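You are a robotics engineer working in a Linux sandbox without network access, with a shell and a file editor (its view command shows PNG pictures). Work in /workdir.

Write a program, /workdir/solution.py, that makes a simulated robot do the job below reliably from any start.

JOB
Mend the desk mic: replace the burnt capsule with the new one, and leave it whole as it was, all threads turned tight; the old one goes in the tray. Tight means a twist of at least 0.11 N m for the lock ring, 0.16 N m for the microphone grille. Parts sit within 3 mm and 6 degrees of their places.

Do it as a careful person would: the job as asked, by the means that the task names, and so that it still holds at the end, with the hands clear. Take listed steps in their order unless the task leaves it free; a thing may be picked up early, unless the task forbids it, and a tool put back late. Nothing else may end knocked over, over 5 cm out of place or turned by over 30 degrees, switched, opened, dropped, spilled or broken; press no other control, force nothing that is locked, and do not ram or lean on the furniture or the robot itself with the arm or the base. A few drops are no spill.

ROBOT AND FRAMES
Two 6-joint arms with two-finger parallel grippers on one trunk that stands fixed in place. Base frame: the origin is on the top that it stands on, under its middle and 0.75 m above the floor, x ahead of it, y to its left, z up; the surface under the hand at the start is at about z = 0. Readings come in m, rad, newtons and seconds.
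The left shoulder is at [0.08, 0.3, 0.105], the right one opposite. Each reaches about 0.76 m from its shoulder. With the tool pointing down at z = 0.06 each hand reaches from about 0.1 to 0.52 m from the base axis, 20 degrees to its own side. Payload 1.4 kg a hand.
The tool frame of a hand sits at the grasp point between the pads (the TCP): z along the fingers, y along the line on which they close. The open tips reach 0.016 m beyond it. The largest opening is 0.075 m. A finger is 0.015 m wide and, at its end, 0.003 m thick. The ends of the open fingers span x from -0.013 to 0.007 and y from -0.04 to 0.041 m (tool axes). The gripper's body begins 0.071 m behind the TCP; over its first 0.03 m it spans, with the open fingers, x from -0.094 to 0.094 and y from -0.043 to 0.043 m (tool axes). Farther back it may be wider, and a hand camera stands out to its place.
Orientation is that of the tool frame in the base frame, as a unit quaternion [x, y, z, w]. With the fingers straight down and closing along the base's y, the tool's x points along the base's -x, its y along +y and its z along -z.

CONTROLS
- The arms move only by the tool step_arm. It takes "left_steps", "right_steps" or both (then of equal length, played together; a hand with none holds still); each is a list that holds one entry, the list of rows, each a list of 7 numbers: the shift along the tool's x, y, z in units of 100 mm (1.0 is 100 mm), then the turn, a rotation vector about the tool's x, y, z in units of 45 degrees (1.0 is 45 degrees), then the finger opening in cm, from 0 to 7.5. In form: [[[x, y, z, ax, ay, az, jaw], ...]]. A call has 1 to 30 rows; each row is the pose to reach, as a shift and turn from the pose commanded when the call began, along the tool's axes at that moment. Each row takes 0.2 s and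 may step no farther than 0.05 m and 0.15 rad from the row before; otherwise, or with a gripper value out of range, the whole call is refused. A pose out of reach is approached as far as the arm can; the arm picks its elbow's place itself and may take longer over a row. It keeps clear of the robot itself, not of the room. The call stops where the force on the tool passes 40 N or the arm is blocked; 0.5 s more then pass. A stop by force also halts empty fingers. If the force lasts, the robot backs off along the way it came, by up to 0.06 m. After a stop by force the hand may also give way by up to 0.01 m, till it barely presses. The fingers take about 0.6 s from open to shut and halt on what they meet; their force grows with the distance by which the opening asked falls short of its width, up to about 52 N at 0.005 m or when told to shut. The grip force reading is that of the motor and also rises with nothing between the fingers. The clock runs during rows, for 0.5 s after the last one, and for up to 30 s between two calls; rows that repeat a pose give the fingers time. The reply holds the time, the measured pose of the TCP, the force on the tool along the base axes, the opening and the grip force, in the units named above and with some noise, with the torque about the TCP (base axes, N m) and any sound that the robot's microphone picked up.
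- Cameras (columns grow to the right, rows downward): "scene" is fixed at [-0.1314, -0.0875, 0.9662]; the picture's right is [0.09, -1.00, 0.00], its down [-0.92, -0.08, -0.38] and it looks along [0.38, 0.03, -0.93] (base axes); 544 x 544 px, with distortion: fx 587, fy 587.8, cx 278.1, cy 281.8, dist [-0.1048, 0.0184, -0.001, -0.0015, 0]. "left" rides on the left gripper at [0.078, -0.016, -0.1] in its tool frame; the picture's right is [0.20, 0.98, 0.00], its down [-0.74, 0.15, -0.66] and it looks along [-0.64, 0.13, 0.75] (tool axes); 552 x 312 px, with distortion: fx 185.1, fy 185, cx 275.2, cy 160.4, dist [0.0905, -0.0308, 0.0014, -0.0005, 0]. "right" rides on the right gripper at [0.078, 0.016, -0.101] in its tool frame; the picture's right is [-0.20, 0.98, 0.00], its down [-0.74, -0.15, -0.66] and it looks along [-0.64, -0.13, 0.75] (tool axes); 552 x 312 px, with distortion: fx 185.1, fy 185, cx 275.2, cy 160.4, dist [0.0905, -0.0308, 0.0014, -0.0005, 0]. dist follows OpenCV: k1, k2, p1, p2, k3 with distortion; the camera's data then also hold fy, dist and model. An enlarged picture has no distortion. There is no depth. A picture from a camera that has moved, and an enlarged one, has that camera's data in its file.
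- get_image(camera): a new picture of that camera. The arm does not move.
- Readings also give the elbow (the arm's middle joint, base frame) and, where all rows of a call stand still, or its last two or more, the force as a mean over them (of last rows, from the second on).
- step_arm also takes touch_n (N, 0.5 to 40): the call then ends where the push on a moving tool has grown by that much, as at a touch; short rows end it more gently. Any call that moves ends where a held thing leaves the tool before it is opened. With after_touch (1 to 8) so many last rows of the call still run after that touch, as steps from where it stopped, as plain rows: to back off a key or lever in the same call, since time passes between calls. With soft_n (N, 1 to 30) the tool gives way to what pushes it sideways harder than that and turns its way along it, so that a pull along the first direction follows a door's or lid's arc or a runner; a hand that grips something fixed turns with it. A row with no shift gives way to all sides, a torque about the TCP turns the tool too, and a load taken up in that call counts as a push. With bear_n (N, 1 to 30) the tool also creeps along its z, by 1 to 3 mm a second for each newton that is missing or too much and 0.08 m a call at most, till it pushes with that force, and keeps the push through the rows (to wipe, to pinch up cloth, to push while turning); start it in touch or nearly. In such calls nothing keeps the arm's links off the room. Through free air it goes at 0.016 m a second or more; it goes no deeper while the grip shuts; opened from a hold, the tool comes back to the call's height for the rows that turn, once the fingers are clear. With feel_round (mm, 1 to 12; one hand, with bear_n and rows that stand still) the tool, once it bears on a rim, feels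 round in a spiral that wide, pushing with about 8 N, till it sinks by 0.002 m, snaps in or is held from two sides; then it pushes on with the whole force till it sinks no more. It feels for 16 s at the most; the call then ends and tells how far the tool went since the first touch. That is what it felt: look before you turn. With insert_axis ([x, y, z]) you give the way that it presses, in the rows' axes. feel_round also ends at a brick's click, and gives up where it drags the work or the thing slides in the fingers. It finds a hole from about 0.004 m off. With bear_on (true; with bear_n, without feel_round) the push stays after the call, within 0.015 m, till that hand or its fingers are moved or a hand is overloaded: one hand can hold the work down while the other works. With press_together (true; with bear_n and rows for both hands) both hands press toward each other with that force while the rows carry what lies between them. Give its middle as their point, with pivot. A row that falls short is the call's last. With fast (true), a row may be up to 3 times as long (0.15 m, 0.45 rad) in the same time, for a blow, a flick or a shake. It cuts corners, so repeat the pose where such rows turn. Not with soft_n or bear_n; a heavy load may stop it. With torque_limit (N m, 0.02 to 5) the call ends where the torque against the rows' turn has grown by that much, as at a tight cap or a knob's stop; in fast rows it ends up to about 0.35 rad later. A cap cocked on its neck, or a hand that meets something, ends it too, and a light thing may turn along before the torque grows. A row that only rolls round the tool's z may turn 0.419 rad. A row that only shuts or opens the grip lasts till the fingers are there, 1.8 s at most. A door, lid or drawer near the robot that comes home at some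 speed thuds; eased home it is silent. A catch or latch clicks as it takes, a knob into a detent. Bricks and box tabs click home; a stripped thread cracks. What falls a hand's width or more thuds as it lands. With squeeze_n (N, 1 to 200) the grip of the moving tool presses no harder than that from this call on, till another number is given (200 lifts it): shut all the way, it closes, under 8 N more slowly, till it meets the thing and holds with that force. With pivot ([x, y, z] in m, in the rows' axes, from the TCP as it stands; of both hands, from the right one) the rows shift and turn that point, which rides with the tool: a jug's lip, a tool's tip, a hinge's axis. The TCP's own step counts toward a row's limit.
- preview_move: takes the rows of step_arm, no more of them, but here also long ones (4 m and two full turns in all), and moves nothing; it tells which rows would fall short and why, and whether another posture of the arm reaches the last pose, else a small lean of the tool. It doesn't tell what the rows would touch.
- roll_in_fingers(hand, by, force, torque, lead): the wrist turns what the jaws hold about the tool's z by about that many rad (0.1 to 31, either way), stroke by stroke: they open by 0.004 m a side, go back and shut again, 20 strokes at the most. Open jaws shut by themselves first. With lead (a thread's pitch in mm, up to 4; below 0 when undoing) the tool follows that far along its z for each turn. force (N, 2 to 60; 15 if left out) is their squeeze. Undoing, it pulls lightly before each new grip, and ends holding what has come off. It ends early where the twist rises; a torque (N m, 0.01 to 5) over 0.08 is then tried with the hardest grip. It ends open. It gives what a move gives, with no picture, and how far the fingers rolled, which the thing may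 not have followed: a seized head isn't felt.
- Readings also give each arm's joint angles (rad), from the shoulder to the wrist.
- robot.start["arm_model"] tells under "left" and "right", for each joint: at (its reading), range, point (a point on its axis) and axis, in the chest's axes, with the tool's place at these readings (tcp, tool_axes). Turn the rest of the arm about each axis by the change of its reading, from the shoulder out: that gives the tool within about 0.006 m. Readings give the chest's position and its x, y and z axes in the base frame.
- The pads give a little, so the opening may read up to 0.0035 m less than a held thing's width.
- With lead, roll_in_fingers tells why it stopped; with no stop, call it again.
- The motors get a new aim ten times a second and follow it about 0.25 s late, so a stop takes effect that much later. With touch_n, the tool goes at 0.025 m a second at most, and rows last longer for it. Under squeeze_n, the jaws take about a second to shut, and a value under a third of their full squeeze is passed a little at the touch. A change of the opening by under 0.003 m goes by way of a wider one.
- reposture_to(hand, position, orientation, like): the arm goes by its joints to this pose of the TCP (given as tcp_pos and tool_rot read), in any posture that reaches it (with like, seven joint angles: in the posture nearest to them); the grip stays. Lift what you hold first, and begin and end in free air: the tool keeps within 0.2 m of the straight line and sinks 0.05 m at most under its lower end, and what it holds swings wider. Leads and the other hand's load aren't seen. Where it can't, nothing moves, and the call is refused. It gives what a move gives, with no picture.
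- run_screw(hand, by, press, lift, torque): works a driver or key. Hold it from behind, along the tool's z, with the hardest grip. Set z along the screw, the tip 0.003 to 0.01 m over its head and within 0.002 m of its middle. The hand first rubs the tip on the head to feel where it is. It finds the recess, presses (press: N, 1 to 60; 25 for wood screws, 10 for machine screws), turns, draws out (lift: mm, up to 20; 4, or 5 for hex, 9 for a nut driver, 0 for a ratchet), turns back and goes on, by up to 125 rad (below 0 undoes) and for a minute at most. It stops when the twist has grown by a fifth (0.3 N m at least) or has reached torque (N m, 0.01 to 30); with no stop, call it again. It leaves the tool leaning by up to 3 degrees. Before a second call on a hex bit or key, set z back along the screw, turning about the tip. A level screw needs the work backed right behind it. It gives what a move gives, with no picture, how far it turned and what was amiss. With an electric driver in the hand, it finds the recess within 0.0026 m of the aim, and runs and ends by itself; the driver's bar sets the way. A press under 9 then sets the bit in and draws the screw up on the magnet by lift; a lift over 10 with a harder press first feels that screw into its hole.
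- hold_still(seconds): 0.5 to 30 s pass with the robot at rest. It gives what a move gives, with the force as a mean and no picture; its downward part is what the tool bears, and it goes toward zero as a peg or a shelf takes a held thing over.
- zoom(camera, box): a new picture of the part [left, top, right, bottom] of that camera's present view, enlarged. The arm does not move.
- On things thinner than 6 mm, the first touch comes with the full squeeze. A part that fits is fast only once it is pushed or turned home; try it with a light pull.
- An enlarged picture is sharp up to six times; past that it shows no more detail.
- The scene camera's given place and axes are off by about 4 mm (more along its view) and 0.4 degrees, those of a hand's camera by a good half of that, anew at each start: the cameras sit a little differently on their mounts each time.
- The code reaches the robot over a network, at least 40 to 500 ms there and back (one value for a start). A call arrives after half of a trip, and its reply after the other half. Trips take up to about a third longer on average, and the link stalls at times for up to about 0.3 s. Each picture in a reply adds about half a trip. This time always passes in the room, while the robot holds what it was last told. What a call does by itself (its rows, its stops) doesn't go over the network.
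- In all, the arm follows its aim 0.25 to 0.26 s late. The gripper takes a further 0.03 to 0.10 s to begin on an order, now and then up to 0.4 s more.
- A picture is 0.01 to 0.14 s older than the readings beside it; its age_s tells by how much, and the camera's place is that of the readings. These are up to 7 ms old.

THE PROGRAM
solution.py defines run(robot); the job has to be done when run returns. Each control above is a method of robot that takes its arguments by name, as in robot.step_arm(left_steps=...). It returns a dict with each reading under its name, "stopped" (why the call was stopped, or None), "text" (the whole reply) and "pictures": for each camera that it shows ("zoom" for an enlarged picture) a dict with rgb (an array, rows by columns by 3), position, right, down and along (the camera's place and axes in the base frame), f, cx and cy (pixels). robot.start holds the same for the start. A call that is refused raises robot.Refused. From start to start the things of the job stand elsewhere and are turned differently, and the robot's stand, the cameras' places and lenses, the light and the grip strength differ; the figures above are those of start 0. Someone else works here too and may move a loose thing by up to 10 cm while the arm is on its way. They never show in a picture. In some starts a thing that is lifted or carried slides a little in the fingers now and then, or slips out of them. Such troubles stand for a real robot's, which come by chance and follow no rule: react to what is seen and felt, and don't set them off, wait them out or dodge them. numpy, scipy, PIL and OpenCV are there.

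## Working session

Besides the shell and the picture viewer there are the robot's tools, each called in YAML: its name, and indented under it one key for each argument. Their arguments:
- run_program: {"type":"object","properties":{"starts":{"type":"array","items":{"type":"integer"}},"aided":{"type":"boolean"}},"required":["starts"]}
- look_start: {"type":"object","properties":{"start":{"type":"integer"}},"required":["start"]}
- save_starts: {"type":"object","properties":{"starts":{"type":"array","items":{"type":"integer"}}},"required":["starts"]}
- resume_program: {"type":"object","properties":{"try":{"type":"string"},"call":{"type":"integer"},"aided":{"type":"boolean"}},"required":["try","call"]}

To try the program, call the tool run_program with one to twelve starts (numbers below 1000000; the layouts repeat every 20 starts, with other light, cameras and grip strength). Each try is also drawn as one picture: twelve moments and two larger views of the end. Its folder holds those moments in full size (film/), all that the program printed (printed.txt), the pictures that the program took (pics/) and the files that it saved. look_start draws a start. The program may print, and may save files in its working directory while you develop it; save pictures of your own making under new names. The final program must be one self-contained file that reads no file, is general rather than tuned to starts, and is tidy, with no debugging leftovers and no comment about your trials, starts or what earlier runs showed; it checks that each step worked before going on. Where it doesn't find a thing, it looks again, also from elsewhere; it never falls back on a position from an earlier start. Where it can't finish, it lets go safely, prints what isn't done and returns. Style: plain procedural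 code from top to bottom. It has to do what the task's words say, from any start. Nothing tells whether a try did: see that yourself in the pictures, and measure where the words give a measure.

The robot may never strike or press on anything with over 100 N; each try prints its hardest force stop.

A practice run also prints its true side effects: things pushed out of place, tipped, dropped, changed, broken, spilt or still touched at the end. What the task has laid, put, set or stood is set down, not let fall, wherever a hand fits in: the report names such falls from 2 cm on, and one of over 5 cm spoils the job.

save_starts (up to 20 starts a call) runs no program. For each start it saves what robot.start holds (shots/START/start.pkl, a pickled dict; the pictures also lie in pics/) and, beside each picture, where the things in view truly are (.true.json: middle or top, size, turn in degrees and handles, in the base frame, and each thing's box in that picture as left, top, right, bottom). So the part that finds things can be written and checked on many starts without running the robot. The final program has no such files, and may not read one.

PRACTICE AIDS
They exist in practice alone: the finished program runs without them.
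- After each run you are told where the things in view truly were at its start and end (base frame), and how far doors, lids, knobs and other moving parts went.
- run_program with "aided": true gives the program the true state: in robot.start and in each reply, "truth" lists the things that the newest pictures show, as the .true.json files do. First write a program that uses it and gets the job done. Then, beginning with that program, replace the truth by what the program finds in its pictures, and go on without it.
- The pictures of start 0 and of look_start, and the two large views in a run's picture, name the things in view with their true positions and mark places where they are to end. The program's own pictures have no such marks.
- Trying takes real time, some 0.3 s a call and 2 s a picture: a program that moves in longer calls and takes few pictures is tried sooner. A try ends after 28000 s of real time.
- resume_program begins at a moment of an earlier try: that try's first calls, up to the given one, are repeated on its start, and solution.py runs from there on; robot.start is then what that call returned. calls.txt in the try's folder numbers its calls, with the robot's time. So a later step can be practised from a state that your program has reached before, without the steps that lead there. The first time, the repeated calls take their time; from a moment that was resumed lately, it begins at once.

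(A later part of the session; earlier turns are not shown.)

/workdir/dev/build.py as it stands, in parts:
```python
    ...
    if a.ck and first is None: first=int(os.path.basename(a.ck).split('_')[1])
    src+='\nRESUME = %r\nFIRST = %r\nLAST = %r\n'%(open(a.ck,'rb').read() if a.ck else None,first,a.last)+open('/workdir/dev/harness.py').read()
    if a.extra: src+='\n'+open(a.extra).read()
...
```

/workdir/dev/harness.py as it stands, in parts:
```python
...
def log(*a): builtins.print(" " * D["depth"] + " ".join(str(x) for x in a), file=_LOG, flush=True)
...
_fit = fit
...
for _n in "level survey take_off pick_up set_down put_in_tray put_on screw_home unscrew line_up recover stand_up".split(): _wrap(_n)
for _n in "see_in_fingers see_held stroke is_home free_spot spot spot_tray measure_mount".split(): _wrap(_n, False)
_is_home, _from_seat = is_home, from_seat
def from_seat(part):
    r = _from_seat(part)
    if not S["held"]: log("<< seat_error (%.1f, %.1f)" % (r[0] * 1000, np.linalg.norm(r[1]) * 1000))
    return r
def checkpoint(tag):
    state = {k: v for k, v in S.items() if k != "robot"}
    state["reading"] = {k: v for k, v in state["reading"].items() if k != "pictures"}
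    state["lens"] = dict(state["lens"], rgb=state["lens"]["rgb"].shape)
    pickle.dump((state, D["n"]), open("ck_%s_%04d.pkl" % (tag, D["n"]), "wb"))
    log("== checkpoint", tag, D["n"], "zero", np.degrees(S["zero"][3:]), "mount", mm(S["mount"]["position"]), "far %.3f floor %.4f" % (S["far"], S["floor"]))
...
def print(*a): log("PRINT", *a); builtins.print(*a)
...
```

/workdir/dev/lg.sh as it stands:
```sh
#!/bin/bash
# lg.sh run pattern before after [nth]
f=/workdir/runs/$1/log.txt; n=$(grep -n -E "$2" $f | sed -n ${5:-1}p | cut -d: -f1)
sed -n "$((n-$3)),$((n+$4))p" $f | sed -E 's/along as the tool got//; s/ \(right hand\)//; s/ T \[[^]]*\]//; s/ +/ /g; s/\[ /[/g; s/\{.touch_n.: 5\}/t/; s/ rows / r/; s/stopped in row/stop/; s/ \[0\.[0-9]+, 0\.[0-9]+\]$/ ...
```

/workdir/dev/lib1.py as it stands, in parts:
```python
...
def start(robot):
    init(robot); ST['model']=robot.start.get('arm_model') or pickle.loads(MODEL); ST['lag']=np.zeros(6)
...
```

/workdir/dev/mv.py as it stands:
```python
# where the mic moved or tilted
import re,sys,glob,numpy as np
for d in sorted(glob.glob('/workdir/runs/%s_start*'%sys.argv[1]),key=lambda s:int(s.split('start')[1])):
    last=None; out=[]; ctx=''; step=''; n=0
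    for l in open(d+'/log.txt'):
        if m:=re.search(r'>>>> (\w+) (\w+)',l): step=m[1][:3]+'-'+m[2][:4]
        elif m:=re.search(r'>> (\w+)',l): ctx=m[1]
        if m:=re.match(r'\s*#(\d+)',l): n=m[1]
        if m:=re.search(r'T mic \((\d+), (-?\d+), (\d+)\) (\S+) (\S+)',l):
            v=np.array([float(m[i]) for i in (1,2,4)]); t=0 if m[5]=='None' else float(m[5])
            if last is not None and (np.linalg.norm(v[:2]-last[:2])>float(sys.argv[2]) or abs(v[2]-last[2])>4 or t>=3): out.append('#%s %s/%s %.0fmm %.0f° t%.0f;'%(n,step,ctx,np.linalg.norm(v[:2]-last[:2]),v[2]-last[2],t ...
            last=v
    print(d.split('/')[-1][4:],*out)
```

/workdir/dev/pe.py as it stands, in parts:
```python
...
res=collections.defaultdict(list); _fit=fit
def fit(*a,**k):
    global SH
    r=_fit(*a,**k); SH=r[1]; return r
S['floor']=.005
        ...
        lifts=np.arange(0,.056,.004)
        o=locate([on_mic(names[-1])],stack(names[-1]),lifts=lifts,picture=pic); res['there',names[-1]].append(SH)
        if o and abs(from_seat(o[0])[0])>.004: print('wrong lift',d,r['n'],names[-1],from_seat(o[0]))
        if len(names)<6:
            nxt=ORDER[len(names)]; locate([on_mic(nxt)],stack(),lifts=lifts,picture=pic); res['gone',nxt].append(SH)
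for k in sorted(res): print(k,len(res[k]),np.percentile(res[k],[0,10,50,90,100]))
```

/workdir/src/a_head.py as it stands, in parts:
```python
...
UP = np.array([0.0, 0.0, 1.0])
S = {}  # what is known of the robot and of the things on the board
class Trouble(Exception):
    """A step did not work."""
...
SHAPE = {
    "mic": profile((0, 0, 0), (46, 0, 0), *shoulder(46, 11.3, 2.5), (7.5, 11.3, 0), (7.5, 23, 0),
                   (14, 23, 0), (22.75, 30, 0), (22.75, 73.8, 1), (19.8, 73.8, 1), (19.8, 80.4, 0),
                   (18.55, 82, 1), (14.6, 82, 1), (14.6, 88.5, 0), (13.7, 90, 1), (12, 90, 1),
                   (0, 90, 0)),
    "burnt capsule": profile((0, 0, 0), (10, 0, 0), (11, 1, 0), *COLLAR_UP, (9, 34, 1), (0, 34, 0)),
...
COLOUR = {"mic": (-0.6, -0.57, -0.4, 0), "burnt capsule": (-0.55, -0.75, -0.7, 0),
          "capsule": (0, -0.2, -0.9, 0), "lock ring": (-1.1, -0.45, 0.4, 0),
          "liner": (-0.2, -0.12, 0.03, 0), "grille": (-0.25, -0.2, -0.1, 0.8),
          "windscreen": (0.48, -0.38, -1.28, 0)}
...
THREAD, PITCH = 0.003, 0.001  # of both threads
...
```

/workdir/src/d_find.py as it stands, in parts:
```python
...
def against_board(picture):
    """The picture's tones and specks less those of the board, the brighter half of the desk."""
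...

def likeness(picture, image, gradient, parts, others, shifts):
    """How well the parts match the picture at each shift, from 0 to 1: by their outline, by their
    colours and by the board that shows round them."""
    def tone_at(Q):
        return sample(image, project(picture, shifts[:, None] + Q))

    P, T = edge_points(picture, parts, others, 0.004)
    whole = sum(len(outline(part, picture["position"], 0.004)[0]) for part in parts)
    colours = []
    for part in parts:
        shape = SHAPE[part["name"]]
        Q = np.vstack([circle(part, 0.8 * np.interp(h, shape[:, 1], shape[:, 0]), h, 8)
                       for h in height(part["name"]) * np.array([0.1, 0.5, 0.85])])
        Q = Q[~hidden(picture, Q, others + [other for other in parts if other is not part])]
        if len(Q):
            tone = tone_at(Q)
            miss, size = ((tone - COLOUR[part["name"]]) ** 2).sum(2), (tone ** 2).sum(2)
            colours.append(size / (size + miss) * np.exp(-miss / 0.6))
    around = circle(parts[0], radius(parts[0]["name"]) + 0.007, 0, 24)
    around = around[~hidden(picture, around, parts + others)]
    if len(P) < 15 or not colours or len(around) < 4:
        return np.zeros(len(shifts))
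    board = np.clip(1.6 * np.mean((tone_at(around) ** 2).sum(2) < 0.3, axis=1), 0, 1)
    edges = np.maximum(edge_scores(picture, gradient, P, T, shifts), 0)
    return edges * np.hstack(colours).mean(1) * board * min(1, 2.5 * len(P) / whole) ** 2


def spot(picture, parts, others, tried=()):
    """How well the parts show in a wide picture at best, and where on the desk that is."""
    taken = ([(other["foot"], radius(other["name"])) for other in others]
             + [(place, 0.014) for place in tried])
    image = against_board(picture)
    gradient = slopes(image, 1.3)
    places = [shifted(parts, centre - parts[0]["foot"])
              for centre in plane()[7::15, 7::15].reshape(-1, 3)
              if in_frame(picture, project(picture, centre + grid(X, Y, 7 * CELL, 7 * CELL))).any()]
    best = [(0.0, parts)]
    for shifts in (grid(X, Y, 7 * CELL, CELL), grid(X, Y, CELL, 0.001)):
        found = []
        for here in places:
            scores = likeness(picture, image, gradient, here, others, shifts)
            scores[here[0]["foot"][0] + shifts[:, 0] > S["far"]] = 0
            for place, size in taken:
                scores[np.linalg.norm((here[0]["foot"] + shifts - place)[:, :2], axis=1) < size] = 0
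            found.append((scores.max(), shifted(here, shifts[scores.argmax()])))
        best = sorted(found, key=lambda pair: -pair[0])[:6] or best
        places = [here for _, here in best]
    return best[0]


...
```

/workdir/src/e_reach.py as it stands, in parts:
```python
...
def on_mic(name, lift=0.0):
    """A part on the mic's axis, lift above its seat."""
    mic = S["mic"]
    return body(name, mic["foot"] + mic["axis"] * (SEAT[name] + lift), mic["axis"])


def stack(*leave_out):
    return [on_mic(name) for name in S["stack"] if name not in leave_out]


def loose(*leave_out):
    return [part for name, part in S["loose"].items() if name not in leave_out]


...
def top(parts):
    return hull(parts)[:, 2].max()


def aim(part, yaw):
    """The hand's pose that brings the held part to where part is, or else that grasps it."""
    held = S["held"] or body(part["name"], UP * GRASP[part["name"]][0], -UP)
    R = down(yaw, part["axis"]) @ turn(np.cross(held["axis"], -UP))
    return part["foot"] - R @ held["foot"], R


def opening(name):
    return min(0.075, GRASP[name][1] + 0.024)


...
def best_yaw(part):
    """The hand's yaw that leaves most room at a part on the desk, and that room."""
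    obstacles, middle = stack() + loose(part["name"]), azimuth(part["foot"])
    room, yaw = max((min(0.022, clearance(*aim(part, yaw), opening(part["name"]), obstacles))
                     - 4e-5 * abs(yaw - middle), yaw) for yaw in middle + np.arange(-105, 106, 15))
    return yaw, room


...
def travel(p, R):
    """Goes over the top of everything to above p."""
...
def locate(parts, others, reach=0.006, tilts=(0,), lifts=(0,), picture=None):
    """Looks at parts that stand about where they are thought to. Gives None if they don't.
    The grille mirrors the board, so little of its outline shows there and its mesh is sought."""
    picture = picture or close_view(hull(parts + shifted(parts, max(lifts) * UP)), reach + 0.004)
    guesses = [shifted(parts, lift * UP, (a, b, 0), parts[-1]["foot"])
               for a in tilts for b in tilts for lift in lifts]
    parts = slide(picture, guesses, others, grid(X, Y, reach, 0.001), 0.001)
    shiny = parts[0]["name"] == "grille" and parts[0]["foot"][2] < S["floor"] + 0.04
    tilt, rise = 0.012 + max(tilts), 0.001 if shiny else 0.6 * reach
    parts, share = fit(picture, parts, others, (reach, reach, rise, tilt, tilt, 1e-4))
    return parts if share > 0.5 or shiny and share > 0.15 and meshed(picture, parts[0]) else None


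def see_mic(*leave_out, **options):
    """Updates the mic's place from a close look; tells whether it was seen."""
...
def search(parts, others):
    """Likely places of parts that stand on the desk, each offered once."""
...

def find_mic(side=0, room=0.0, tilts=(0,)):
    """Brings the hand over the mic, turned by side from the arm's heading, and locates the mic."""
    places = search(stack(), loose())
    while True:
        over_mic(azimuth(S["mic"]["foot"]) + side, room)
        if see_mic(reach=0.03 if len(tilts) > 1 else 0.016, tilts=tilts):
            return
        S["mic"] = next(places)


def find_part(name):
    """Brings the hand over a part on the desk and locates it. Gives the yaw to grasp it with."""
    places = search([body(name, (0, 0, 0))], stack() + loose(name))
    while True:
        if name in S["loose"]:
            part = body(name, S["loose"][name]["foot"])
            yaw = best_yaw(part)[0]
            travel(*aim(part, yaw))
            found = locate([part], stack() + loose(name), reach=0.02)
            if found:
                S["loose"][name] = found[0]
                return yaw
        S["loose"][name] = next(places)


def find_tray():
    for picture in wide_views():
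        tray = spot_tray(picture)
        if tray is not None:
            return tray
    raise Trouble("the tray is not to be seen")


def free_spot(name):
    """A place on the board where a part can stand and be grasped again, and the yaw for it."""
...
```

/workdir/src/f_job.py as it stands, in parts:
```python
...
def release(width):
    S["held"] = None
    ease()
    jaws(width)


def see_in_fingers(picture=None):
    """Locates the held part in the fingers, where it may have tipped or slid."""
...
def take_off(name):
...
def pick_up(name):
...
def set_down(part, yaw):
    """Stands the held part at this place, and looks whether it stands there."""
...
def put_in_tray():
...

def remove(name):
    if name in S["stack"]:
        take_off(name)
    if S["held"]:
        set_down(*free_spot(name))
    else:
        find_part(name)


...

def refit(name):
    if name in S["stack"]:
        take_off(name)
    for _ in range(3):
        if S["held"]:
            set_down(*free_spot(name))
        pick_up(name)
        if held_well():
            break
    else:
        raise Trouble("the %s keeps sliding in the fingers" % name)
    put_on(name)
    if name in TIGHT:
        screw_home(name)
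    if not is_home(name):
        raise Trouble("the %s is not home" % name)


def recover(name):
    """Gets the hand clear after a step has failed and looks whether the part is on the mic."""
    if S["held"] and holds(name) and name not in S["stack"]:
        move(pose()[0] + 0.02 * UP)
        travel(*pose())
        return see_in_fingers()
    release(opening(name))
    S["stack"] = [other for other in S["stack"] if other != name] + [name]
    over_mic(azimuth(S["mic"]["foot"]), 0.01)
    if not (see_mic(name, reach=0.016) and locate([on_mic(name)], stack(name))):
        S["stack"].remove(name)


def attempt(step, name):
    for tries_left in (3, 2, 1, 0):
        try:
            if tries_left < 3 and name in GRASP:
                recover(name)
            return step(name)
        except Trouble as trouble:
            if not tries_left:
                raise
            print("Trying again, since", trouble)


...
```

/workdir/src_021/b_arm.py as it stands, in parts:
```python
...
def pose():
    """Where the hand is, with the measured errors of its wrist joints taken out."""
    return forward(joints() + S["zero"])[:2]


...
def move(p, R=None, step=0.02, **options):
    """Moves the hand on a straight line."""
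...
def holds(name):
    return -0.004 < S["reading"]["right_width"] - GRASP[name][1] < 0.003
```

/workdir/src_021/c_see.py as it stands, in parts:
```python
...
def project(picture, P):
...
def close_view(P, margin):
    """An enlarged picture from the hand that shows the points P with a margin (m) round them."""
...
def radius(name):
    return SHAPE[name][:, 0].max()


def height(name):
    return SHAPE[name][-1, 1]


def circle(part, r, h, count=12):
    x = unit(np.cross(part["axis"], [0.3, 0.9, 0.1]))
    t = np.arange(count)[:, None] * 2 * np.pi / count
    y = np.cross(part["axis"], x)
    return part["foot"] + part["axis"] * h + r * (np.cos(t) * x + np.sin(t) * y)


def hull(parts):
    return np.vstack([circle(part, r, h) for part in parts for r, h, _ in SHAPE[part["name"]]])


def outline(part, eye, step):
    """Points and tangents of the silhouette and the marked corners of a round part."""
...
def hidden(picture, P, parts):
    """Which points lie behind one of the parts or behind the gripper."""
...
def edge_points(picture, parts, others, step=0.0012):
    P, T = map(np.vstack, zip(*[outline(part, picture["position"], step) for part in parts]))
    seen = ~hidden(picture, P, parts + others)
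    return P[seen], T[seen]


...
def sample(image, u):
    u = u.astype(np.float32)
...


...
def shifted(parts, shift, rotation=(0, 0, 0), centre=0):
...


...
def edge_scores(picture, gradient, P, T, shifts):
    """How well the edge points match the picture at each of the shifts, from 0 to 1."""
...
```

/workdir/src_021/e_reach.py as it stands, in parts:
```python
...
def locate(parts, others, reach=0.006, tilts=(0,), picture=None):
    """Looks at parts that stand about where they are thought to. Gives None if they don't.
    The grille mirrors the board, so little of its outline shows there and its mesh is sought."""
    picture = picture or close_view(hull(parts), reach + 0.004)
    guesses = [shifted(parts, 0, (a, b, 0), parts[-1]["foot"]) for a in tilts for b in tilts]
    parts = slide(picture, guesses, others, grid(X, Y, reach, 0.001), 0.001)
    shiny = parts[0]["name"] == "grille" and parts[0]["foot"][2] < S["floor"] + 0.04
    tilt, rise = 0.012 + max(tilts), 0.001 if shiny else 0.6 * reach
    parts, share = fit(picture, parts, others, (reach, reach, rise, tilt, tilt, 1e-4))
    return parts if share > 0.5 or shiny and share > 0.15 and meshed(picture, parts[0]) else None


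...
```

```bash
cd /workdir && python3 - <<'EOF'
D='src/d_find.py'
s=open(D).read()
i,j=s.index('def likeness'),s.index('def spot(')
s=s[:i]+'''def colour_scores(picture, image, parts, others, shifts):
    """How well the parts' colours match the picture at each of the shifts, from 0 to 1."""
    scores = []
    for part in parts:
        shape = SHAPE[part["name"]]
        Q = np.vstack([circle(part, 0.8 * np.interp(h, shape[:, 1], shape[:, 0]), h, 8)
                       for h in height(part["name"]) * np.array([0.1, 0.5, 0.85])])
        Q = Q[~hidden(picture, Q, others + [other for other in parts if other is not part])]
        if len(Q):
            tone = sample(image, project(picture, shifts[:, None] + Q))
            miss, size = ((tone - COLOUR[part["name"]]) ** 2).sum(2), (tone ** 2).sum(2)
            scores.append(size / (size + miss) * np.exp(-miss / 0.6))
    return np.hstack(scores).mean(1) if scores else np.zeros(len(shifts))


def likeness(picture, image, gradient, parts, others, shifts):
    """How well the parts match the picture at each shift, from 0 to 1: by their outline, by their
    colours and by the board that shows round them."""
    P, T = edge_points(picture, parts, others, 0.004)
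    whole = sum(len(outline(part, picture["position"], 0.004)[0]) for part in parts)
    around = circle(parts[0], radius(parts[0]["name"]) + 0.007, 0, 24)
    around = around[~hidden(picture, around, parts + others)]
    if len(P) < 15 or len(around) < 4:
        return np.zeros(len(shifts))
    tone = sample(image, project(picture, shifts[:, None] + around))
    board = np.clip(1.6 * np.mean((tone ** 2).sum(2) < 0.3, axis=1), 0, 1)
    edges = np.maximum(edge_scores(picture, gradient, P, T, shifts), 0)
    colours = colour_scores(picture, image, parts, others, shifts)
    return edges * colours * board * min(1, 2.5 * len(P) / whole) ** 2


'''+s[j:]
open(D,'w').write(s)
s=open('dev/pe.py').read()
s=s.replace("global SH\n    r=_fit(*a,**k); SH=r[1]; return r","global SH,CO\n    r=_fit(*a,**k); SH=r[1]; CO=colour_scores(a[0],against_board(a[0]),r[0],a[2],np.zeros((1,3)))[0]; return r")
s=s.replace(".append(SH)",".append((SH,CO))").replace("np.percentile(res[k],[0,10,50,90,100])","*np.percentile(res[k],[0,10,50,90,100],axis=0).T")
s=s.replace("        if o and abs","        if SH<.6: print(d,r['n'],names[-1],SH,r['share'])\n        if o and abs")
open('dev/pe.py','w').write(s)
EOF
python3 dev/pe.py
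```

```text
/workdir/runs/022_start29 384 grille 0.2914572864321608 0.9289473684210526
/workdir/runs/022_start32 445 windscreen 0.21367521367521367 0.959349593495935
('gone', 'grille') 24 [0.1  0.17 0.28 0.34 0.35] [0.02 0.02 0.04 0.12 0.14]
('gone', 'liner') 24 [0.41 0.42 0.45 0.48 0.49] [0.1  0.12 0.15 0.19 0.22]
('gone', 'lock ring') 24 [0.5  0.53 0.6  0.64 0.67] [0. 0. 0. 0. 0.]
('gone', 'windscreen') 24 [0.16 0.26 0.31 0.36 0.37] [0.   0.   0.   0.01 0.01]
('there', 'burnt capsule') 12 [0.71 0.79 0.86 0.86 0.88] [0.82 0.82 0.92 0.92 0.93]
('there', 'capsule') 12 [0.77 0.8  0.85 0.88 0.88] [0.45 0.48 0.51 0.54 0.57]
('there', 'grille') 24 [0.29 0.76 0.86 0.91 0.91] [0.05 0.24 0.41 0.56 0.57]
('there', 'liner') 24 [0.69 0.79 0.88 0.91 0.97] [0.61 0.62 0.67 0.69 0.71]
('there', 'lock ring') 24 [0.63 0.71 0.85 0.93 0.95] [0.   0.54 0.69 0.75 0.78]
('there', 'windscreen') 24 [0.21 0.96 0.98 0.99 1.  ] [0.   0.85 0.91 0.95 0.96]
```

```bash
cd /workdir && python3 - <<'EOF'
def sub(path, old, new):
    s=open(path).read(); assert s.count(old)==1,(path,old,s.count(old)); open(path,'w').write(s.replace(old,new))
E='src/e_reach.py'; F='src/f_job.py'
sub(E,'''def find_mic(side=0, room=0.0, tilts=(0,)):
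    """Brings the hand over the mic, turned by side from the arm's heading, and locates the mic."""
    places = search(stack(), loose())
''','''def find_mic(side, room=0.0, tilts=(0,), leave_out=()):
    """Brings the hand over the mic, turned by side from the arm's heading, and locates the mic."""
    places = search(stack(*leave_out), loose())
''')
sub(E,'if see_mic(reach=0.03 if','if see_mic(*leave_out, reach=0.03 if')
sub(E,'''def find_part(name):
    """Brings the hand over a part on the desk and locates it. Gives the yaw to grasp it with."""''','''def find_on_mic(name):
    """A part that is on the mic or has caught on top of it, or None."""
    find_mic(0, height(name), leave_out=[name])
    lifts = np.arange(0, top(stack(name)) + 0.004 - on_mic(name)["foot"][2], 0.004)
    picture = close_view(hull([on_mic(name), on_mic(name, lifts[-1])]), 0.03)
    found = locate([on_mic(name)], stack(name), lifts=lifts, picture=picture)
    if found and colour_scores(picture, against_board(picture), found, stack(name),
                               np.zeros((1, 3))) > 0.18:
        return found[0]
    return None


def find_part(name):
    """Brings the hand over a loose part and locates it. Gives the yaw to grasp it with."""''')
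sub(E,'close_view(hull(parts + shifted(parts, max(lifts) * UP)), reach + 0.004)','close_view(hull(parts), reach + 0.004)')
sub(E,'''            yaw = best_yaw(part)[0]
            travel(*aim(part, yaw))
            found = locate([part], stack() + loose(name), reach=0.02)
            if found:
                S["loose"][name] = found[0]
                return yaw
''','''            yaw, room = best_yaw(part)
            travel(*aim(part, yaw))
            found = locate([part], stack() + loose(name), reach=0.02)
            if found and room < -0.004:
                raise Trouble("there is no room for the hand at the " + name)
            if found:
                S["loose"][name] = found[0]
                return yaw
''')
s=open(F).read()
i,j=s.index('def remove(name)'),s.index('def refit(name)')
s=s[:i]+'''def get(name):
    if name in S["stack"]:
        take_off(name)
    elif not S["held"]:
        pick_up(name)


def remove(name):
    get(name)
    set_down(*free_spot(name))


def discard(name):
    get(name)
    put_in_tray()
    if np.linalg.norm((S["loose"][name]["foot"] - find_tray())[:2]) > 0.042:
        raise Trouble("the %s is not in the tray" % name)


'''+s[j:]
i,j=s.index('def recover(name)'),s.index('def attempt(')
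s=s[:i]+'''def recover(name):
    """Gets the hand clear after a step has failed, and looks where that has left the part."""
    if S["held"] and holds(name) and name not in S["stack"]:
        move(pose()[0] + 0.02 * UP)
        travel(*pose())
        see_in_fingers()
        return
    release(opening(name))
    if name not in S["loose"]:
        S["stack"] = [other for other in S["stack"] if other != name] + [name]
        part = find_on_mic(name)
        if not part or from_seat(part)[0] > THREAD + 0.003:
            S["stack"].remove(name)
            if part:
                S["loose"][name] = part


'''+s[j:]
open(F,'w').write(s)
s=open('dev/harness.py').read()
s=s.replace('see_held stroke is_home free_spot','see_held stroke is_home find_on_mic best_yaw_ free_spot')
s=s.replace("def checkpoint(tag):",'''_find_part = find_part
def find_part(name):
    yaw = _find_part(name)
    log("<< find_part room %.1f" % (best_yaw(S["loose"][name])[1] * 1000))
    return yaw
def checkpoint(tag):''')
open('dev/harness.py','w').write(s)
EOF
cat > dev/x_inj.py <<'EOF'
# one injected slip in each of several steps, at moments that leave the part upright or on the mic
_PLAN = {}
def _arm(fname):
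    f = globals()[fname]
    def g(*a, **k):
        key = (fname, S["held"] and S["held"]["name"])
        if key in _PLAN: D["drop"] = _PLAN.pop(key)
        return f(*a, **k)
    globals()[fname] = g
for _f in ("line_up", "set_down", "put_in_tray", "free_spot", "travel"): _arm(_f)
_begin = begin
def begin(robot):
    _begin(robot)
    k = int(round(robot.start["right_tcp_pos"][0] * 1e4)) % 2 if False else VARIANT(robot)
    _PLAN.update([
        {("free_spot", "windscreen"): (0, 0), ("set_down", "liner"): (2, 0), ("free_spot", "lock ring"): (0, 0),
         ("travel", "capsule"): (0, 0), ("line_up", "liner"): (1, 0), ("line_up", "grille"): (1, 0)},
        {("free_spot", "grille"): (0, 0), ("set_down", "lock ring"): (1, 2), ("line_up", "capsule"): (1, 0),
         ("line_up", "lock ring"): (1, 0), ("line_up", "windscreen"): (1, 0), ("set_down", "burnt capsule"): (2, 1)}][k])
    log("PLAN", k)
def VARIANT(robot):
    return int([t for t in robot.start["truth"] if t["name"] == "capsule"][0]["yaw"] > 0)
EOF
python3 dev/build.py --extra dev/x_inj.py
```

```text
1439 lines
```

run_program:
  starts: [42,49,54,56]
  aided: true

```text
start 42: the program ran to its end; ended at 726 s after 417 calls; force stops 0; side effects: none; picture: runs/024_start42/film.png
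truly, at the start (base frame, m): capsule middle [0.303, -0.329, 0.023], turned 112.0 degrees; foam windscreen middle [0.231, -0.135, 0.123], turned -90.0 degrees; microphone grille middle [0.231, -0.135, 0.111], turned -90.0 degrees; scrap tray top [0.231, 0.127, 0.01], turned -90.0 degrees; small speaker middle [0.383, 0.262, 0.008], turned -104.0 degrees; red wire middle [0.363, 0.262, 0.012]; wooden plug middle [0.415, 0.275, 0.003], turned -90.0 degrees; tab key middle [0.421, 0.22, 0.027], slid to -0.0 (shut 0.0, open 0.004); tilde key middle [0.44, 0.227, 0.028], slid to -0.0 (shut 0.0, open 0.004); speaker lead middle [0.425, 0.285, 0.002]; caps lock key middle [0.403, 0.215, 0.026], slid to -0.0 (shut 0.0, open 0.004); left control key middle [0.365, 0.215, 0.025], slid to -0.0 (shut 0.0, open 0.004); left shift key middle [0.385, 0.208, 0.026], slid to -0.0 (shut 0.0, open 0.004); escape key middle [0.463, 0.23, 0.029], slid to -0.0 (shut 0.0, open 0.004); one key middle [0.442, 0.208, 0.028], slid to -0.0 (shut 0.0, open 0.004); adapter cord middle [0.475, 0.303, 0.01]
truly, at the end (base frame, m): capsule middle [0.303, -0.329, 0.023], turned 112.0 degrees; foam liner middle [0.204, -0.323, 0.019], turned 117.0 degrees; foam windscreen middle [0.263, -0.255, 0.033], turned -121.0 degrees; lock ring middle [0.248, -0.387, 0.012], turned 142.0 degrees; microphone grille middle [0.259, -0.03, 0.037], turned 163.0 degrees; burnt capsule middle [0.255, 0.155, 0.027], turned -127.0 degrees; scrap tray top [0.231, 0.129, 0.01], turned -90.0 degrees; plush toy middle [0.281, 0.528, 0.021]; patch cable middle [0.307, 0.453, 0.003]; desk mic leaflet middle [0.433, -0.247, 0.115], turned -90.0 degrees; jack plug middle [0.26, 0.392, 0.005], turned -91.0 degrees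; mute box lead middle [0.343, 0.667, 0.066]; desk mic middle [0.237, -0.149, 0.051], turned 107.0 degrees; microphone cable middle [0.391, 0.548, 0.005]; wire connector middle [0.391, 0.498, 0.002], turned -95.0 degrees; jack plug middle [0.39, 0.453, 0.005], turned -25.0 degrees
truly, parts that move: tab key slides from 0 (shut) to 4 (open) mm: -0 at the start, -0 to -0 on the way, -0 at the end; tilde key slides from 0 (shut) to 4 (open) mm: -0 at the start, -0 to -0 on the way, -0 at the end; caps lock key slides from 0 (shut) to 4 (open) mm: -0 at the start, -0 to -0 on the way, -0 at the end; left control key slides from 0 (shut) to 4 (open) mm: -0 at the start, -0 to -0 on the way, -0 at the end; left shift key slides from 0 (shut) to 4 (open) mm: -0 at the start, -0 to -0 on the way, -0 at the end; escape key slides from 0 (shut) to 4 (open) mm: -0 at the start, -0 to -0 on the way, -0 at the end; one key slides from 0 (shut) to 4 (open) mm: -0 at the start, -0 to -0 on the way, -0 at the end; right control key slides from 0 (shut) to 4 (open) mm: -0 at the start, -0 to -0 on the way, -0 at the end
Trying again, since the grille slipped out of the fingers
Trying again, since the lock ring slipped out of the fingers
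Trying again, since the burnt capsule slipped out of the fingers
Trying again, since the burnt capsule is not to be seen
Trying again, since the burnt capsule is not to be seen
Giving up, since the burnt capsule is not to be seen
Not done: discard the burnt capsule, refit the capsule, refit the lock ring, refit the liner, refit the grille, refit the windscreen

start 49: the program ran to its end; ended at 1201 s after 753 calls; force stops 0; side effects: mend body was pushed out of place; picture: runs/024_start49/film.png
truly, at the start (base frame, m): capsule middle [0.22, -0.362, 0.023], turned -75.0 degrees; foam windscreen middle [0.231, -0.185, 0.123], turned -90.0 degrees; microphone grille middle [0.231, -0.185, 0.111], turned -90.0 degrees; scrap tray top [0.231, 0.077, 0.01], turned -90.0 degrees; desk mic middle [0.231, -0.185, 0.051], turned -90.0 degrees; barrel plug middle [0.447, 0.322, 0.005], turned -80.0 degrees; speaker lead middle [0.425, 0.235, 0.002]; wooden plug middle [0.415, 0.225, 0.003], turned -90.0 degrees; small speaker middle [0.383, 0.212, 0.008], turned -104.0 degrees; red wire middle [0.363, 0.212, 0.012]; adapter cord middle [0.475, 0.253, 0.01]; cream project board middle [0.251, -0.185, 0.003], turned -90.0 degrees; desk mic leaflet middle [0.433, -0.297, 0.115], turned -90.0 degrees; tilde key middle [0.44, 0.177, 0.028], slid to -0.0 (shut 0.0, open 0.004); tab key middle [0.421, 0.17, 0.027], slid to -0.0 (shut 0.0, open 0.004); caps lock key middle [0.403, 0.165, 0.026], slid to -0.0 (shut 0.0, open 0.004)
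truly, at the end (base frame, m): foam windscreen middle [0.263, -0.227, 0.123], turned -109.0 degrees; microphone grille middle [0.263, -0.227, 0.111], turned 22.0 degrees; burnt capsule middle [0.229, 0.07, 0.027], turned 131.0 degrees; scrap tray top [0.231, 0.077, 0.01], turned -90.0 degrees; plush toy middle [0.281, 0.478, 0.021]; desk mic middle [0.263, -0.227, 0.051], turned -71.0 degrees; mute box lead middle [0.343, 0.617, 0.066]; desk mic leaflet middle [0.433, -0.297, 0.115], turned -90.0 degrees; white test notes sheet middle [0.296, 0.696, 0.052], its own corners [[0.19, 0.768, 0.056], [0.264, 0.574, 0.028], [0.403, 0.626, 0.036], [0.327, 0.816, 0.086]], 100% lying open; patch cable middle [0.307, 0.403, 0.003]; cream project board middle [0.251, -0.185, 0.003], turned -90.0 degrees; microphone cable middle [0.391, 0.498, 0.005]; red tin lid middle [0.304, 0.717, 0.02], turned -72.0 degrees; wire connector middle [0.391, 0.448, 0.002], turned -95.0 degrees; white wiring sheet middle [0.32, 0.738, 0.064], its own corners [[0.213, 0.808, 0.07], [0.29, 0.618, 0.03], [0.427, 0.67, 0.048], [0.349, 0.859, 0.096]], 100% lying open; red tin middle [0.304, 0.717, 0.012], turned -72.0 degrees
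truly, parts that move: tilde key slides from 0 (shut) to 4 (open) mm: -0 at the start, -0 to -0 on the way, -0 at the end; tab key slides from 0 (shut) to 4 (open) mm: -0 at the start, -0 to -0 on the way, -0 at the end; caps lock key slides from 0 (shut) to 4 (open) mm: -0 at the start, -0 to -0 on the way, -0 at the end; right control key slides from 0 (shut) to 4 (open) mm: -0 at the start, -0 to -0 on the way, -0 at the end; menu key slides from 0 (shut) to 4 (open) mm: -0 at the start, -0 to -0 on the way, -0 at the end; right shift key slides from 0 (shut) to 4 (open) mm: -0 at the start, -0 to -0 on the way, -0 at the end; enter key slides from 0 (shut) to 4 (open) mm: -0 at the start, -0 to -0 on the way, -0 at the end; function key slides from 0 (shut) to 4 (open) mm: -0 at the start, -0 to -0 on the way, -0 at the end
Trying again, since the windscreen slipped out of the fingers
Trying again, since the liner slipped out of the fingers
Trying again, since the lock ring slipped out of the fingers
Trying again, since the capsule slipped out of the fingers
Trying again, since the liner slipped out of the fingers
Trying again, since the grille slipped out of the fingers
The mic is mended.

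start 54: the program ran to its end; ended at 714 s after 382 calls; force stops 0; side effects: mend burnt was dropped, not set down; picture: runs/024_start54/film.png
truly, at the start (base frame, m): capsule middle [0.237, -0.195, 0.023], turned 53.0 degrees; foam windscreen middle [0.231, -0.085, 0.123], turned -90.0 degrees; scrap tray top [0.231, 0.177, 0.01], turned -90.0 degrees; caps lock key middle [0.403, 0.265, 0.026], slid to -0.0 (shut 0.0, open 0.004); tab key middle [0.421, 0.27, 0.027], slid to -0.0 (shut 0.0, open 0.004); left shift key middle [0.385, 0.258, 0.026], slid to -0.0 (shut 0.0, open 0.004); tilde key middle [0.44, 0.277, 0.028], slid to -0.0 (shut 0.0, open 0.004); left control key middle [0.365, 0.265, 0.025], slid to -0.0 (shut 0.0, open 0.004); q key middle [0.424, 0.246, 0.027], slid to -0.0 (shut 0.0, open 0.004); one key middle [0.442, 0.258, 0.028], slid to -0.0 (shut 0.0, open 0.004); a key middle [0.406, 0.239, 0.026], slid to -0.0 (shut 0.0, open 0.004); escape key middle [0.463, 0.28, 0.029], slid to -0.0 (shut 0.0, open 0.004); system key middle [0.367, 0.241, 0.025], slid to -0.0 (shut 0.0, open 0.004); small speaker middle [0.383, 0.312, 0.008], turned -104.0 degrees; red wire middle [0.363, 0.312, 0.012]; z key middle [0.388, 0.227, 0.025], slid to -0.0 (shut 0.0, open 0.004)
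truly, at the end (base frame, m): capsule middle [0.237, -0.195, 0.023], turned 53.0 degrees; foam liner middle [0.209, -0.358, 0.019], turned -25.0 degrees; foam windscreen middle [0.258, -0.282, 0.033], turned -137.0 degrees; lock ring middle [0.3, -0.218, 0.012], turned -97.0 degrees; microphone grille middle [0.223, 0.076, 0.037], turned 178.0 degrees; burnt capsule middle [0.217, 0.179, 0.023], turned 11.0 degrees; scrap tray top [0.233, 0.179, 0.01], turned -90.0 degrees; plush toy middle [0.281, 0.578, 0.021]; jack plug middle [0.26, 0.442, 0.005], turned -91.0 degrees; patch cable middle [0.307, 0.503, 0.003]; desk mic leaflet middle [0.433, -0.197, 0.115], turned -90.0 degrees; jack plug middle [0.39, 0.503, 0.005], turned -25.0 degrees; wire connector middle [0.391, 0.548, 0.002], turned -95.0 degrees; microphone cable middle [0.391, 0.598, 0.005]; desk mic middle [0.243, -0.101, 0.051], turned 105.0 degrees; kitchen scale middle [0.32, -0.52, 0.009], turned -90.0 degrees
truly, parts that move: caps lock key slides from 0 (shut) to 4 (open) mm: -0 at the start, -0 to -0 on the way, -0 at the end; tab key slides from 0 (shut) to 4 (open) mm: -0 at the start, -0 to -0 on the way, -0 at the end; left shift key slides from 0 (shut) to 4 (open) mm: -0 at the start, -0 to -0 on the way, -0 at the end; tilde key slides from 0 (shut) to 4 (open) mm: -0 at the start, -0 to -0 on the way, -0 at the end; left control key slides from 0 (shut) to 4 (open) mm: -0 at the start, -0 to -0 on the way, -0 at the end; q key slides from 0 (shut) to 4 (open) mm: -0 at the start, -0 to -0 on the way, -0 at the end; one key slides from 0 (shut) to 4 (open) mm: -0 at the start, -0 to -0 on the way, -0 at the end; a key slides from 0 (shut) to 4 (open) mm: -0 at the start, -0 to -0 on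 the way, -0 at the end
Trying again, since the grille slipped out of the fingers
Trying again, since the lock ring slipped out of the fingers
Trying again, since the burnt capsule slipped out of the fingers
Trying again, since the burnt capsule is not to be seen
Trying again, since the burnt capsule is not to be seen
Giving up, since the burnt capsule is not to be seen
Not done: discard the burnt capsule, refit the capsule, refit the lock ring, refit the liner, refit the grille, refit the windscreen

start 56: the program ran to its end; ended at 103 s after 65 calls; force stops 0; side effects: none; picture: runs/024_start56/film.png
truly, at the start (base frame, m): capsule middle [0.26, -0.262, 0.023], turned -17.0 degrees; foam windscreen middle [0.231, -0.085, 0.123], turned -90.0 degrees; scrap tray top [0.231, 0.177, 0.01], turned -90.0 degrees; caps lock key middle [0.403, 0.265, 0.026], slid to -0.0 (shut 0.0, open 0.004); tab key middle [0.421, 0.27, 0.027], slid to -0.0 (shut 0.0, open 0.004); left shift key middle [0.385, 0.258, 0.026], slid to -0.0 (shut 0.0, open 0.004); tilde key middle [0.44, 0.277, 0.028], slid to -0.0 (shut 0.0, open 0.004); left control key middle [0.365, 0.265, 0.025], slid to -0.0 (shut 0.0, open 0.004); q key middle [0.424, 0.246, 0.027], slid to -0.0 (shut 0.0, open 0.004); one key middle [0.442, 0.258, 0.028], slid to -0.0 (shut 0.0, open 0.004); a key middle [0.406, 0.239, 0.026], slid to -0.0 (shut 0.0, open 0.004); escape key middle [0.463, 0.28, 0.029], slid to -0.0 (shut 0.0, open 0.004); system key middle [0.367, 0.241, 0.025], slid to -0.0 (shut 0.0, open 0.004); small speaker middle [0.383, 0.312, 0.008], turned -104.0 degrees; red wire middle [0.363, 0.312, 0.012]; z key middle [0.388, 0.227, 0.025], slid to -0.0 (shut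 0.0, open 0.004)
truly, at the end (base frame, m): capsule middle [0.26, -0.262, 0.023], turned -17.0 degrees; foam windscreen middle [0.252, -0.088, 0.152], turned -124.0 degrees; microphone grille middle [0.256, -0.088, 0.111], turned -110.0 degrees; scrap tray top [0.231, 0.177, 0.01], turned -90.0 degrees; plush toy middle [0.281, 0.578, 0.021]; jack plug middle [0.26, 0.442, 0.005], turned -91.0 degrees; patch cable middle [0.307, 0.503, 0.003]; desk mic leaflet middle [0.433, -0.197, 0.115], turned -90.0 degrees; jack plug middle [0.39, 0.503, 0.005], turned -25.0 degrees; wire connector middle [0.391, 0.548, 0.002], turned -95.0 degrees; microphone cable middle [0.391, 0.598, 0.005]; desk mic middle [0.256, -0.088, 0.051], turned -112.0 degrees; kitchen scale middle [0.32, -0.52, 0.009], turned -90.0 degrees; cream project board middle [0.251, -0.085, 0.003], turned -90.0 degrees; cable strap roll middle [0.459, 0.506, 0.018], turned -39.0 degrees; jumper lead middle [0.457, 0.58, 0.019]
truly, parts that move: caps lock key slides from 0 (shut) to 4 (open) mm: -0 at the start, -0 to -0 on the way, -0 at the end; tab key slides from 0 (shut) to 4 (open) mm: -0 at the start, -0 to -0 on the way, -0 at the end; left shift key slides from 0 (shut) to 4 (open) mm: -0 at the start, -0 to -0 on the way, -0 at the end; tilde key slides from 0 (shut) to 4 (open) mm: -0 at the start, -0 to -0 on the way, -0 at the end; left control key slides from 0 (shut) to 4 (open) mm: -0 at the start, -0 to -0 on the way, -0 at the end; q key slides from 0 (shut) to 4 (open) mm: -0 at the start, -0 to -0 on the way, -0 at the end; one key slides from 0 (shut) to 4 (open) mm: -0 at the start, -0 to -0 on the way, -0 at the end; a key slides from 0 (shut) to 4 (open) mm: -0 at the start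, -0 to -0 on the way, -0 at the end
Trying again, since the windscreen slipped out of the fingers
Trying again, since the hand can't get to its place
Trying again, since the hand can't get to its place
Giving up, since the hand can't get to its place
Not done: remove the windscreen, remove the grille, remove the liner, remove the lock ring, discard the burnt capsule, refit the capsule, refit the lock ring, refit the liner, refit the grille, refit the windscreen
The hand is not drawn back, since the hand can't get to its place
```

```bash
cd /workdir && W=190 dev/lg.sh 024_start56 "INJECT" 6 42 | grep -v -E "T (ring|burnt|tray|capsule|liner|grille)"; echo; W=170 dev/lg.sh 024_start42 "INJECT" 4 16 | grep -v -E "T (ring|burnt|tray|capsule|liner|wind)"
```

```text
 T wind (231, -86, 123) -90.0 0
 #25 49.5 r12 [231.7 -90.3 171.5] yaw 51 F [0.7, 0.1, -1.1] w 57.0 32 
 T wind (233, -83, 173) -90.0 1
 fit#26 ['winds'] share 0.78 [232.4 -89.2 148.6] axis [-0.7 -0.9]
 fit#26 ['mic', 'burnt', 'lock ', 'liner', 'grill'] share 0.92 [229.7 -91.9 7.7] axis [-0. 0.]
 << see_held (0.05091, [2.7 2.6 -0. ]) [-0.9 0.1 22.9] [0.3 0. ]
INJECT drop at row 0
#27 52.8 r7 [231.7 -93.4 188.6] yaw 51 F [0.0, 0.6, -0.5] w 53.6 32 
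 T wind (240, -78, 158) -88.0 24
!! free_spot Trouble the windscreen slipped out of the fingers
PRINT Trying again, since the windscreen slipped out of the fingers
>> recover (windscreen)
 #28 53.9 r1 [232.3 -93.9 188.6] yaw 51 F [-0.4, 0.3, -0.9] w 74.6 0 
 T wind (244, -73, 154) -84.0 35
 #29 55.5 r5 [228.7 -96.9 233.9] yaw 51 F [0.9, 0.0, 0.0] w 74.6 0 
 #30 56.7 r3 [225.2 -93.4 233.4] yaw 51 F [0.4, -0.2, -1.0] w 74.6 0 
 fit#31 ['mic', 'burnt', 'lock ', 'liner', 'grill'] share 0.99 [230.3 -89.6 7. ] axis [0.1 -0. ]
 fit#32 ['winds'] share 0.32 [239. -81.5 129.2] axis [0.1 -0. ]
== checkpoint 01 32 zero [1.5 1.3 -5.1] mount [78.3 16.4 -98.1] far 0.334 floor 0.0074
>>>> remove windscreen
>> pick_up (windscreen)
 #33 58.5 r1 [225.1 -93.6 233.9] yaw 51 F [-0.4, 0.5, -0.8] w 74.6 0 
 #34 59.9 r4 [225. -93.5 233.9] yaw 51 F [0.9, 0.1, -0.5] w 74.6 0 
 << spot (0.4488, (windscreen[310. -44. 7.4]))
 #36 62.6 r7 [307.8 -42.9 174.7] yaw 91 F [-0.5, 0.3, -0.4] w 74.6 0 
 T wind (244, -72, 153) -83.0 37
 fit#37 ['winds'] share 0.12 [297.1 -61.4 7.6] axis [-0. -0.]
 << spot (0.5704, (windscreen[309. -64. 7.4]))
 #39 65.2 r4 [314.6 -55.7 171. ] yaw 89 F [2.5, 4.1, 1.4] w 74.5 0 
 T wind (245, -73, 154) -85.0 36
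 T mic (231, -85, 51) -91.0 0
 fit#40 ['winds'] share 0.28 [305.1 -87.7 11.2] axis [0.1 0. ]
 #41 66.7 r3 [311.8 -64.5 187. ] yaw 89 F [-0.3, -0.3, -0.8] w 74.6 0 
 T wind (241, -76, 155) -91.0 27
 #42 70.3 r15 [259. -150.8 193.8] yaw -10 F [1.2, 1.0, 0.7] w 74.6 0 
 T wind (240, -82, 156) -96.0 19
 << spot (0.4134, (windscreen[301. -82. 7.4]))
 #44 74.3 r13 [301.9 -103.3 196.2] yaw 73 F [-0.1, -6.1, 9.7] w 74.3 0 
 T wind (240, -79, 155) -92.0 21
 T mic (232, -85, 51) -90.0 0
 !! pick_up Trouble the hand can't get to its place
PRINT Trying again, since the hand can't get to its place
>> recover (windscreen)
 #45 75.2 r1 [301.9 -103.3 196.2] yaw 73 F [0.8, -4.8, 10.2] w 74.2 0 
 T wind (240, -80, 155) -92.0 21
== checkpoint 01 45 zero [1.5 1.3 -5.1] mount [78.3 16.4 -98.1] far 0.334 floor 0.0074
>>>> remove windscreen

 fit#114 ['grill'] share 0.79 [234. -133. 134.4] axis [-0.5 0.8]
 fit#114 ['mic', 'burnt', 'lock '] share 0.82 [235.5 -136.8 4.2] axis [-0.1 0.4]
 << see_held (0.05628, [-1.3 2.9 -0. ]) [1.7 -0. 29. ] [-0.1 -0. ]
INJECT drop at row 0
#115 202.1 r8 [231.7 -133.8 174.9] yaw 152 F [0.2, -0.9, -0.3] w 0.0 39 
 T grille (228, -136, 114) 146.0 0
!! free_spot Trouble the grille slipped out of the fingers
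PRINT Trying again, since the grille slipped out of the fingers
>> recover (grille)
 #116 203.4 r1 [231.6 -133.1 174.9] yaw 152 F [0.4, -0.4, -0.8] w 69.1 0 
 #117 205.4 r6 [229.7 -136. 233.4] yaw 151 F [0.4, -1.0, -1.0] w 69.1 0 
 #118 209.3 r16 [231.5 -139.9 231. ] yaw 43 F [-0.4, 0.9, -1.6] w 69.1 0 
 fit#119 ['mic', 'burnt', 'lock ', 'liner'] share 0.91 [237.5 -134.4 2.7] axis [0.3 -0.2]
 fit#120 ['grill'] share 0.93 [237.4 -135.3 80.3] axis [0.5 -0.2]
 << find_on_mic grille[237.4 -135.3 80.3]
 << seat_error (3.6, 0.8)
== checkpoint 02 120 zero [-1.4 0.6 1.6] mount [79. 15.5 -102.3] far 0.346 floor 0.0026
>>>> remove grille
>> take_off (grille)
 #121 211.2 r1 [231.5 -139.9 231. ] yaw 43 F [-0.5, -0.3, -1.1] w 69.1 0 
```

```bash
cd /workdir && W=170 dev/lg.sh 024_start42 "INJECT" 0 90 | tail -72 | grep -v -E "T (ring|burnt|tray|capsule|liner|wind)" | head -50; python3 dev/mv.py 024 4
```

```text
 #124 217.3 r4 [236.9 -137.8 163.2] yaw -68 F [-0.5, 0.1, 0.8] w 69.1 0 
 #125 221.1 r15 {'touch_n': 5.0} [235.8 -139.3 106.1] yaw -67 F [0.3, 0.3, 1.6] w 69.1 0 
 #126 222.6 r4 [235.2 -138.6 106.6] yaw -67 F [-0.7, -0.7, -1.1] w 69.1 0 
 #127 224.1 r4 [238.1 -137.3 108.4] yaw -68 F [-1.3, -0.4, -1.3] w 69.1 0 
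 #128 225.6 r4 [238.4 -138.2 108.6] yaw -67 F [0.1, -0.1, 1.0] w 69.1 0 
 fit#129 ['mic', 'burnt', 'lock ', 'liner'] share 0.90 [236.9 -137.8 3.7] axis [0.3 -0.6]
 #130 227.8 r1 {'squeeze_n': 38} [237.7 -138.4 108.4] yaw -67 F [2.3, 1.8, 1.2] w 43.4 34 
 T grille (228, -136, 114) 147.0 0
 >> unscrew (grille, -67.41)
 #131 231.9 r17 {'fast': True} [240.5 -147.1 104.7] yaw 150 F [1.8, 1.4, 5.3] w 43.4 30 
 T grille (238, -149, 114) -20.0 0
 T mic (238, -149, 51) 106.0 0
 << stroke (217.2, False)
 #132 232.8 r1 [241.5 -147.7 105.2] yaw 150 F [0.7, -0.3, -0.1] w 43.4 29 
 #133 233.8 r1 [241.2 -147.5 105.1] yaw 150 F [0.4, -0.1, -1.1] w 60.5 0 
 #134 237.5 r15 {'fast': True} [240.6 -137.8 108.8] yaw -67 F [2.6, 0.5, 1.0] w 60.5 0 
 T grille (238, -149, 114) -69.0 0
 #135 239.0 r4 [237.2 -137.6 108.7] yaw -67 F [1.6, 1.0, 1.1] w 60.5 0 
 #136 240.5 r4 [236.9 -138.7 108.5] yaw -68 F [0.3, 0.1, -0.1] w 60.5 0 
 fit#137 ['mic', 'burnt', 'lock ', 'liner'] share 0.89 [245.6 -150.6 3.4] axis [0.4 0.1]
 #138 242.3 r3 [243. -151.3 105.3] yaw -67 F [-1.2, 0.4, -2.0] w 60.5 0 
 #139 243.8 r4 [247.3 -149.7 108.8] yaw -68 F [-0.8, -0.8, 0.5] w 60.5 0 
 #140 245.3 r4 [247.4 -149.9 109.4] yaw -68 F [0.5, 1.8, 1.3] w 60.5 0 
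 fit#141 ['mic', 'burnt', 'lock ', 'liner'] share 0.92 [246.4 -150.8 3.1] axis [0. 0.2]
 #142 247.3 r4 [245.4 -151. 107.7] yaw -67 F [1.5, 0.2, 1.3] w 60.5 0 
 #143 248.8 r4 [245. -150.8 107.8] yaw -67 F [1.1, 1.3, -0.3] w 60.5 0 
 #144 250.2 r4 [245. -150.8 107.8] yaw -67 F [0.9, 1.2, -0.3] w 60.5 0 
 fit#145 ['mic', 'burnt', 'lock ', 'liner'] share 0.89 [245.4 -149.9 3.4] axis [0.1 -0.6]
 #146 252.6 r1 {'squeeze_n': 38} [246.8 -151.1 107.9] yaw -68 F [1.2, 1.1, 0.2] w 43.9 30 
 #147 256.7 r17 {'fast': True} [243.1 -149.3 109.2] yaw 152 F [3.1, 3.1, 4.0] w 43.9 30 
 T grille (237, -150, 114) 151.0 1
 << stroke (220, False)
 #148 257.6 r1 [243.3 -149.4 109.2] yaw 152 F [0.2, 0.8, 1.1] w 43.9 30 
 T grille (237, -149, 114) 151.0 1
 #149 258.7 r1 [243.3 -149.4 109.2] yaw 152 F [1.2, 0.3, 0.3] w 61.0 0 
 T grille (238, -149, 114) 151.0 0
 #150 262.4 r15 {'fast': True} [246.5 -150.1 108.8] yaw -67 F [0.8, 1.1, -0.1] w 61.0 0 
 #151 263.8 r4 [244.7 -151.2 108.6] yaw -68 F [1.0, 1.4, -0.6] w 61.0 0 
 fit#152 ['mic', 'burnt', 'lock ', 'liner'] share 0.91 [244.8 -150.9 3. ] axis [0.2 -0.5]
 #153 266.4 r1 {'squeeze_n': 38} [245.5 -151.6 108.7] yaw -68 F [2.0, 0.8, 1.2] w 43.7 31 
 T grille (237, -149, 114) 150.0 1
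 #154 270.5 r17 {'fast': True} [243.8 -150.7 109.6] yaw 152 F [0.9, 1.4, 5.5] w 43.7 31 
 T grille (238, -150, 114) 10.0 1
 << stroke (220, False)
 #155 271.4 r1 [244. -150.4 110.3] yaw 152 F [-0.1, -0.6, -0.3] w 43.7 30 
 #156 272.4 r1 [244.1 -150.6 110.3] yaw 152 F [-0.5, 0.2, 0.3] w 60.7 0 
 T grille (238, -149, 114) 10.0 0
 #157 276.2 r15 {'fast': True} [244.5 -151.3 108.2] yaw -67 F [1.1, 0.1, 0.4] w 60.7 0 
 #158 277.7 r4 [244. -151.8 108.4] yaw -68 F [0.9, 1.4, 0.6] w 60.7 0 
 #159 279.1 r4 [244. -152.4 109.1] yaw -67 F [-0.4, 0.4, -0.4] w 60.7 0 
start42 #131 rem-gril/unscrew 16mm 192° t0;
start49 #251 rem-lock/unscrew 8mm 185° t0; #263 rem-lock/unscrew 5mm -143° t0; #274 rem-lock/unscrew 6mm 214° t0; #285 rem-lock/unscrew 8mm -154° t0; #295 rem-lock/unscrew 6mm -144° t0; #305 rem-lock/unscrew 6mm 217° t0; #585 ref-gril/unscrew 15mm -156° t0;
start54 #114 rem-gril/unscrew 21mm 193° t0;
start56 #58 rem-wind/pick_up 7mm -7° t5; #58 rem-wind/pick_up 0mm -1° t5; #60 rem-wind/pick_up 8mm -12° t0; #63 rem-wind/pick_up 6mm 3° t7; #64 rem-wind/pick_up 2mm 4° t7; #65 rem-wind/pick_up 11mm -6° t0;
```

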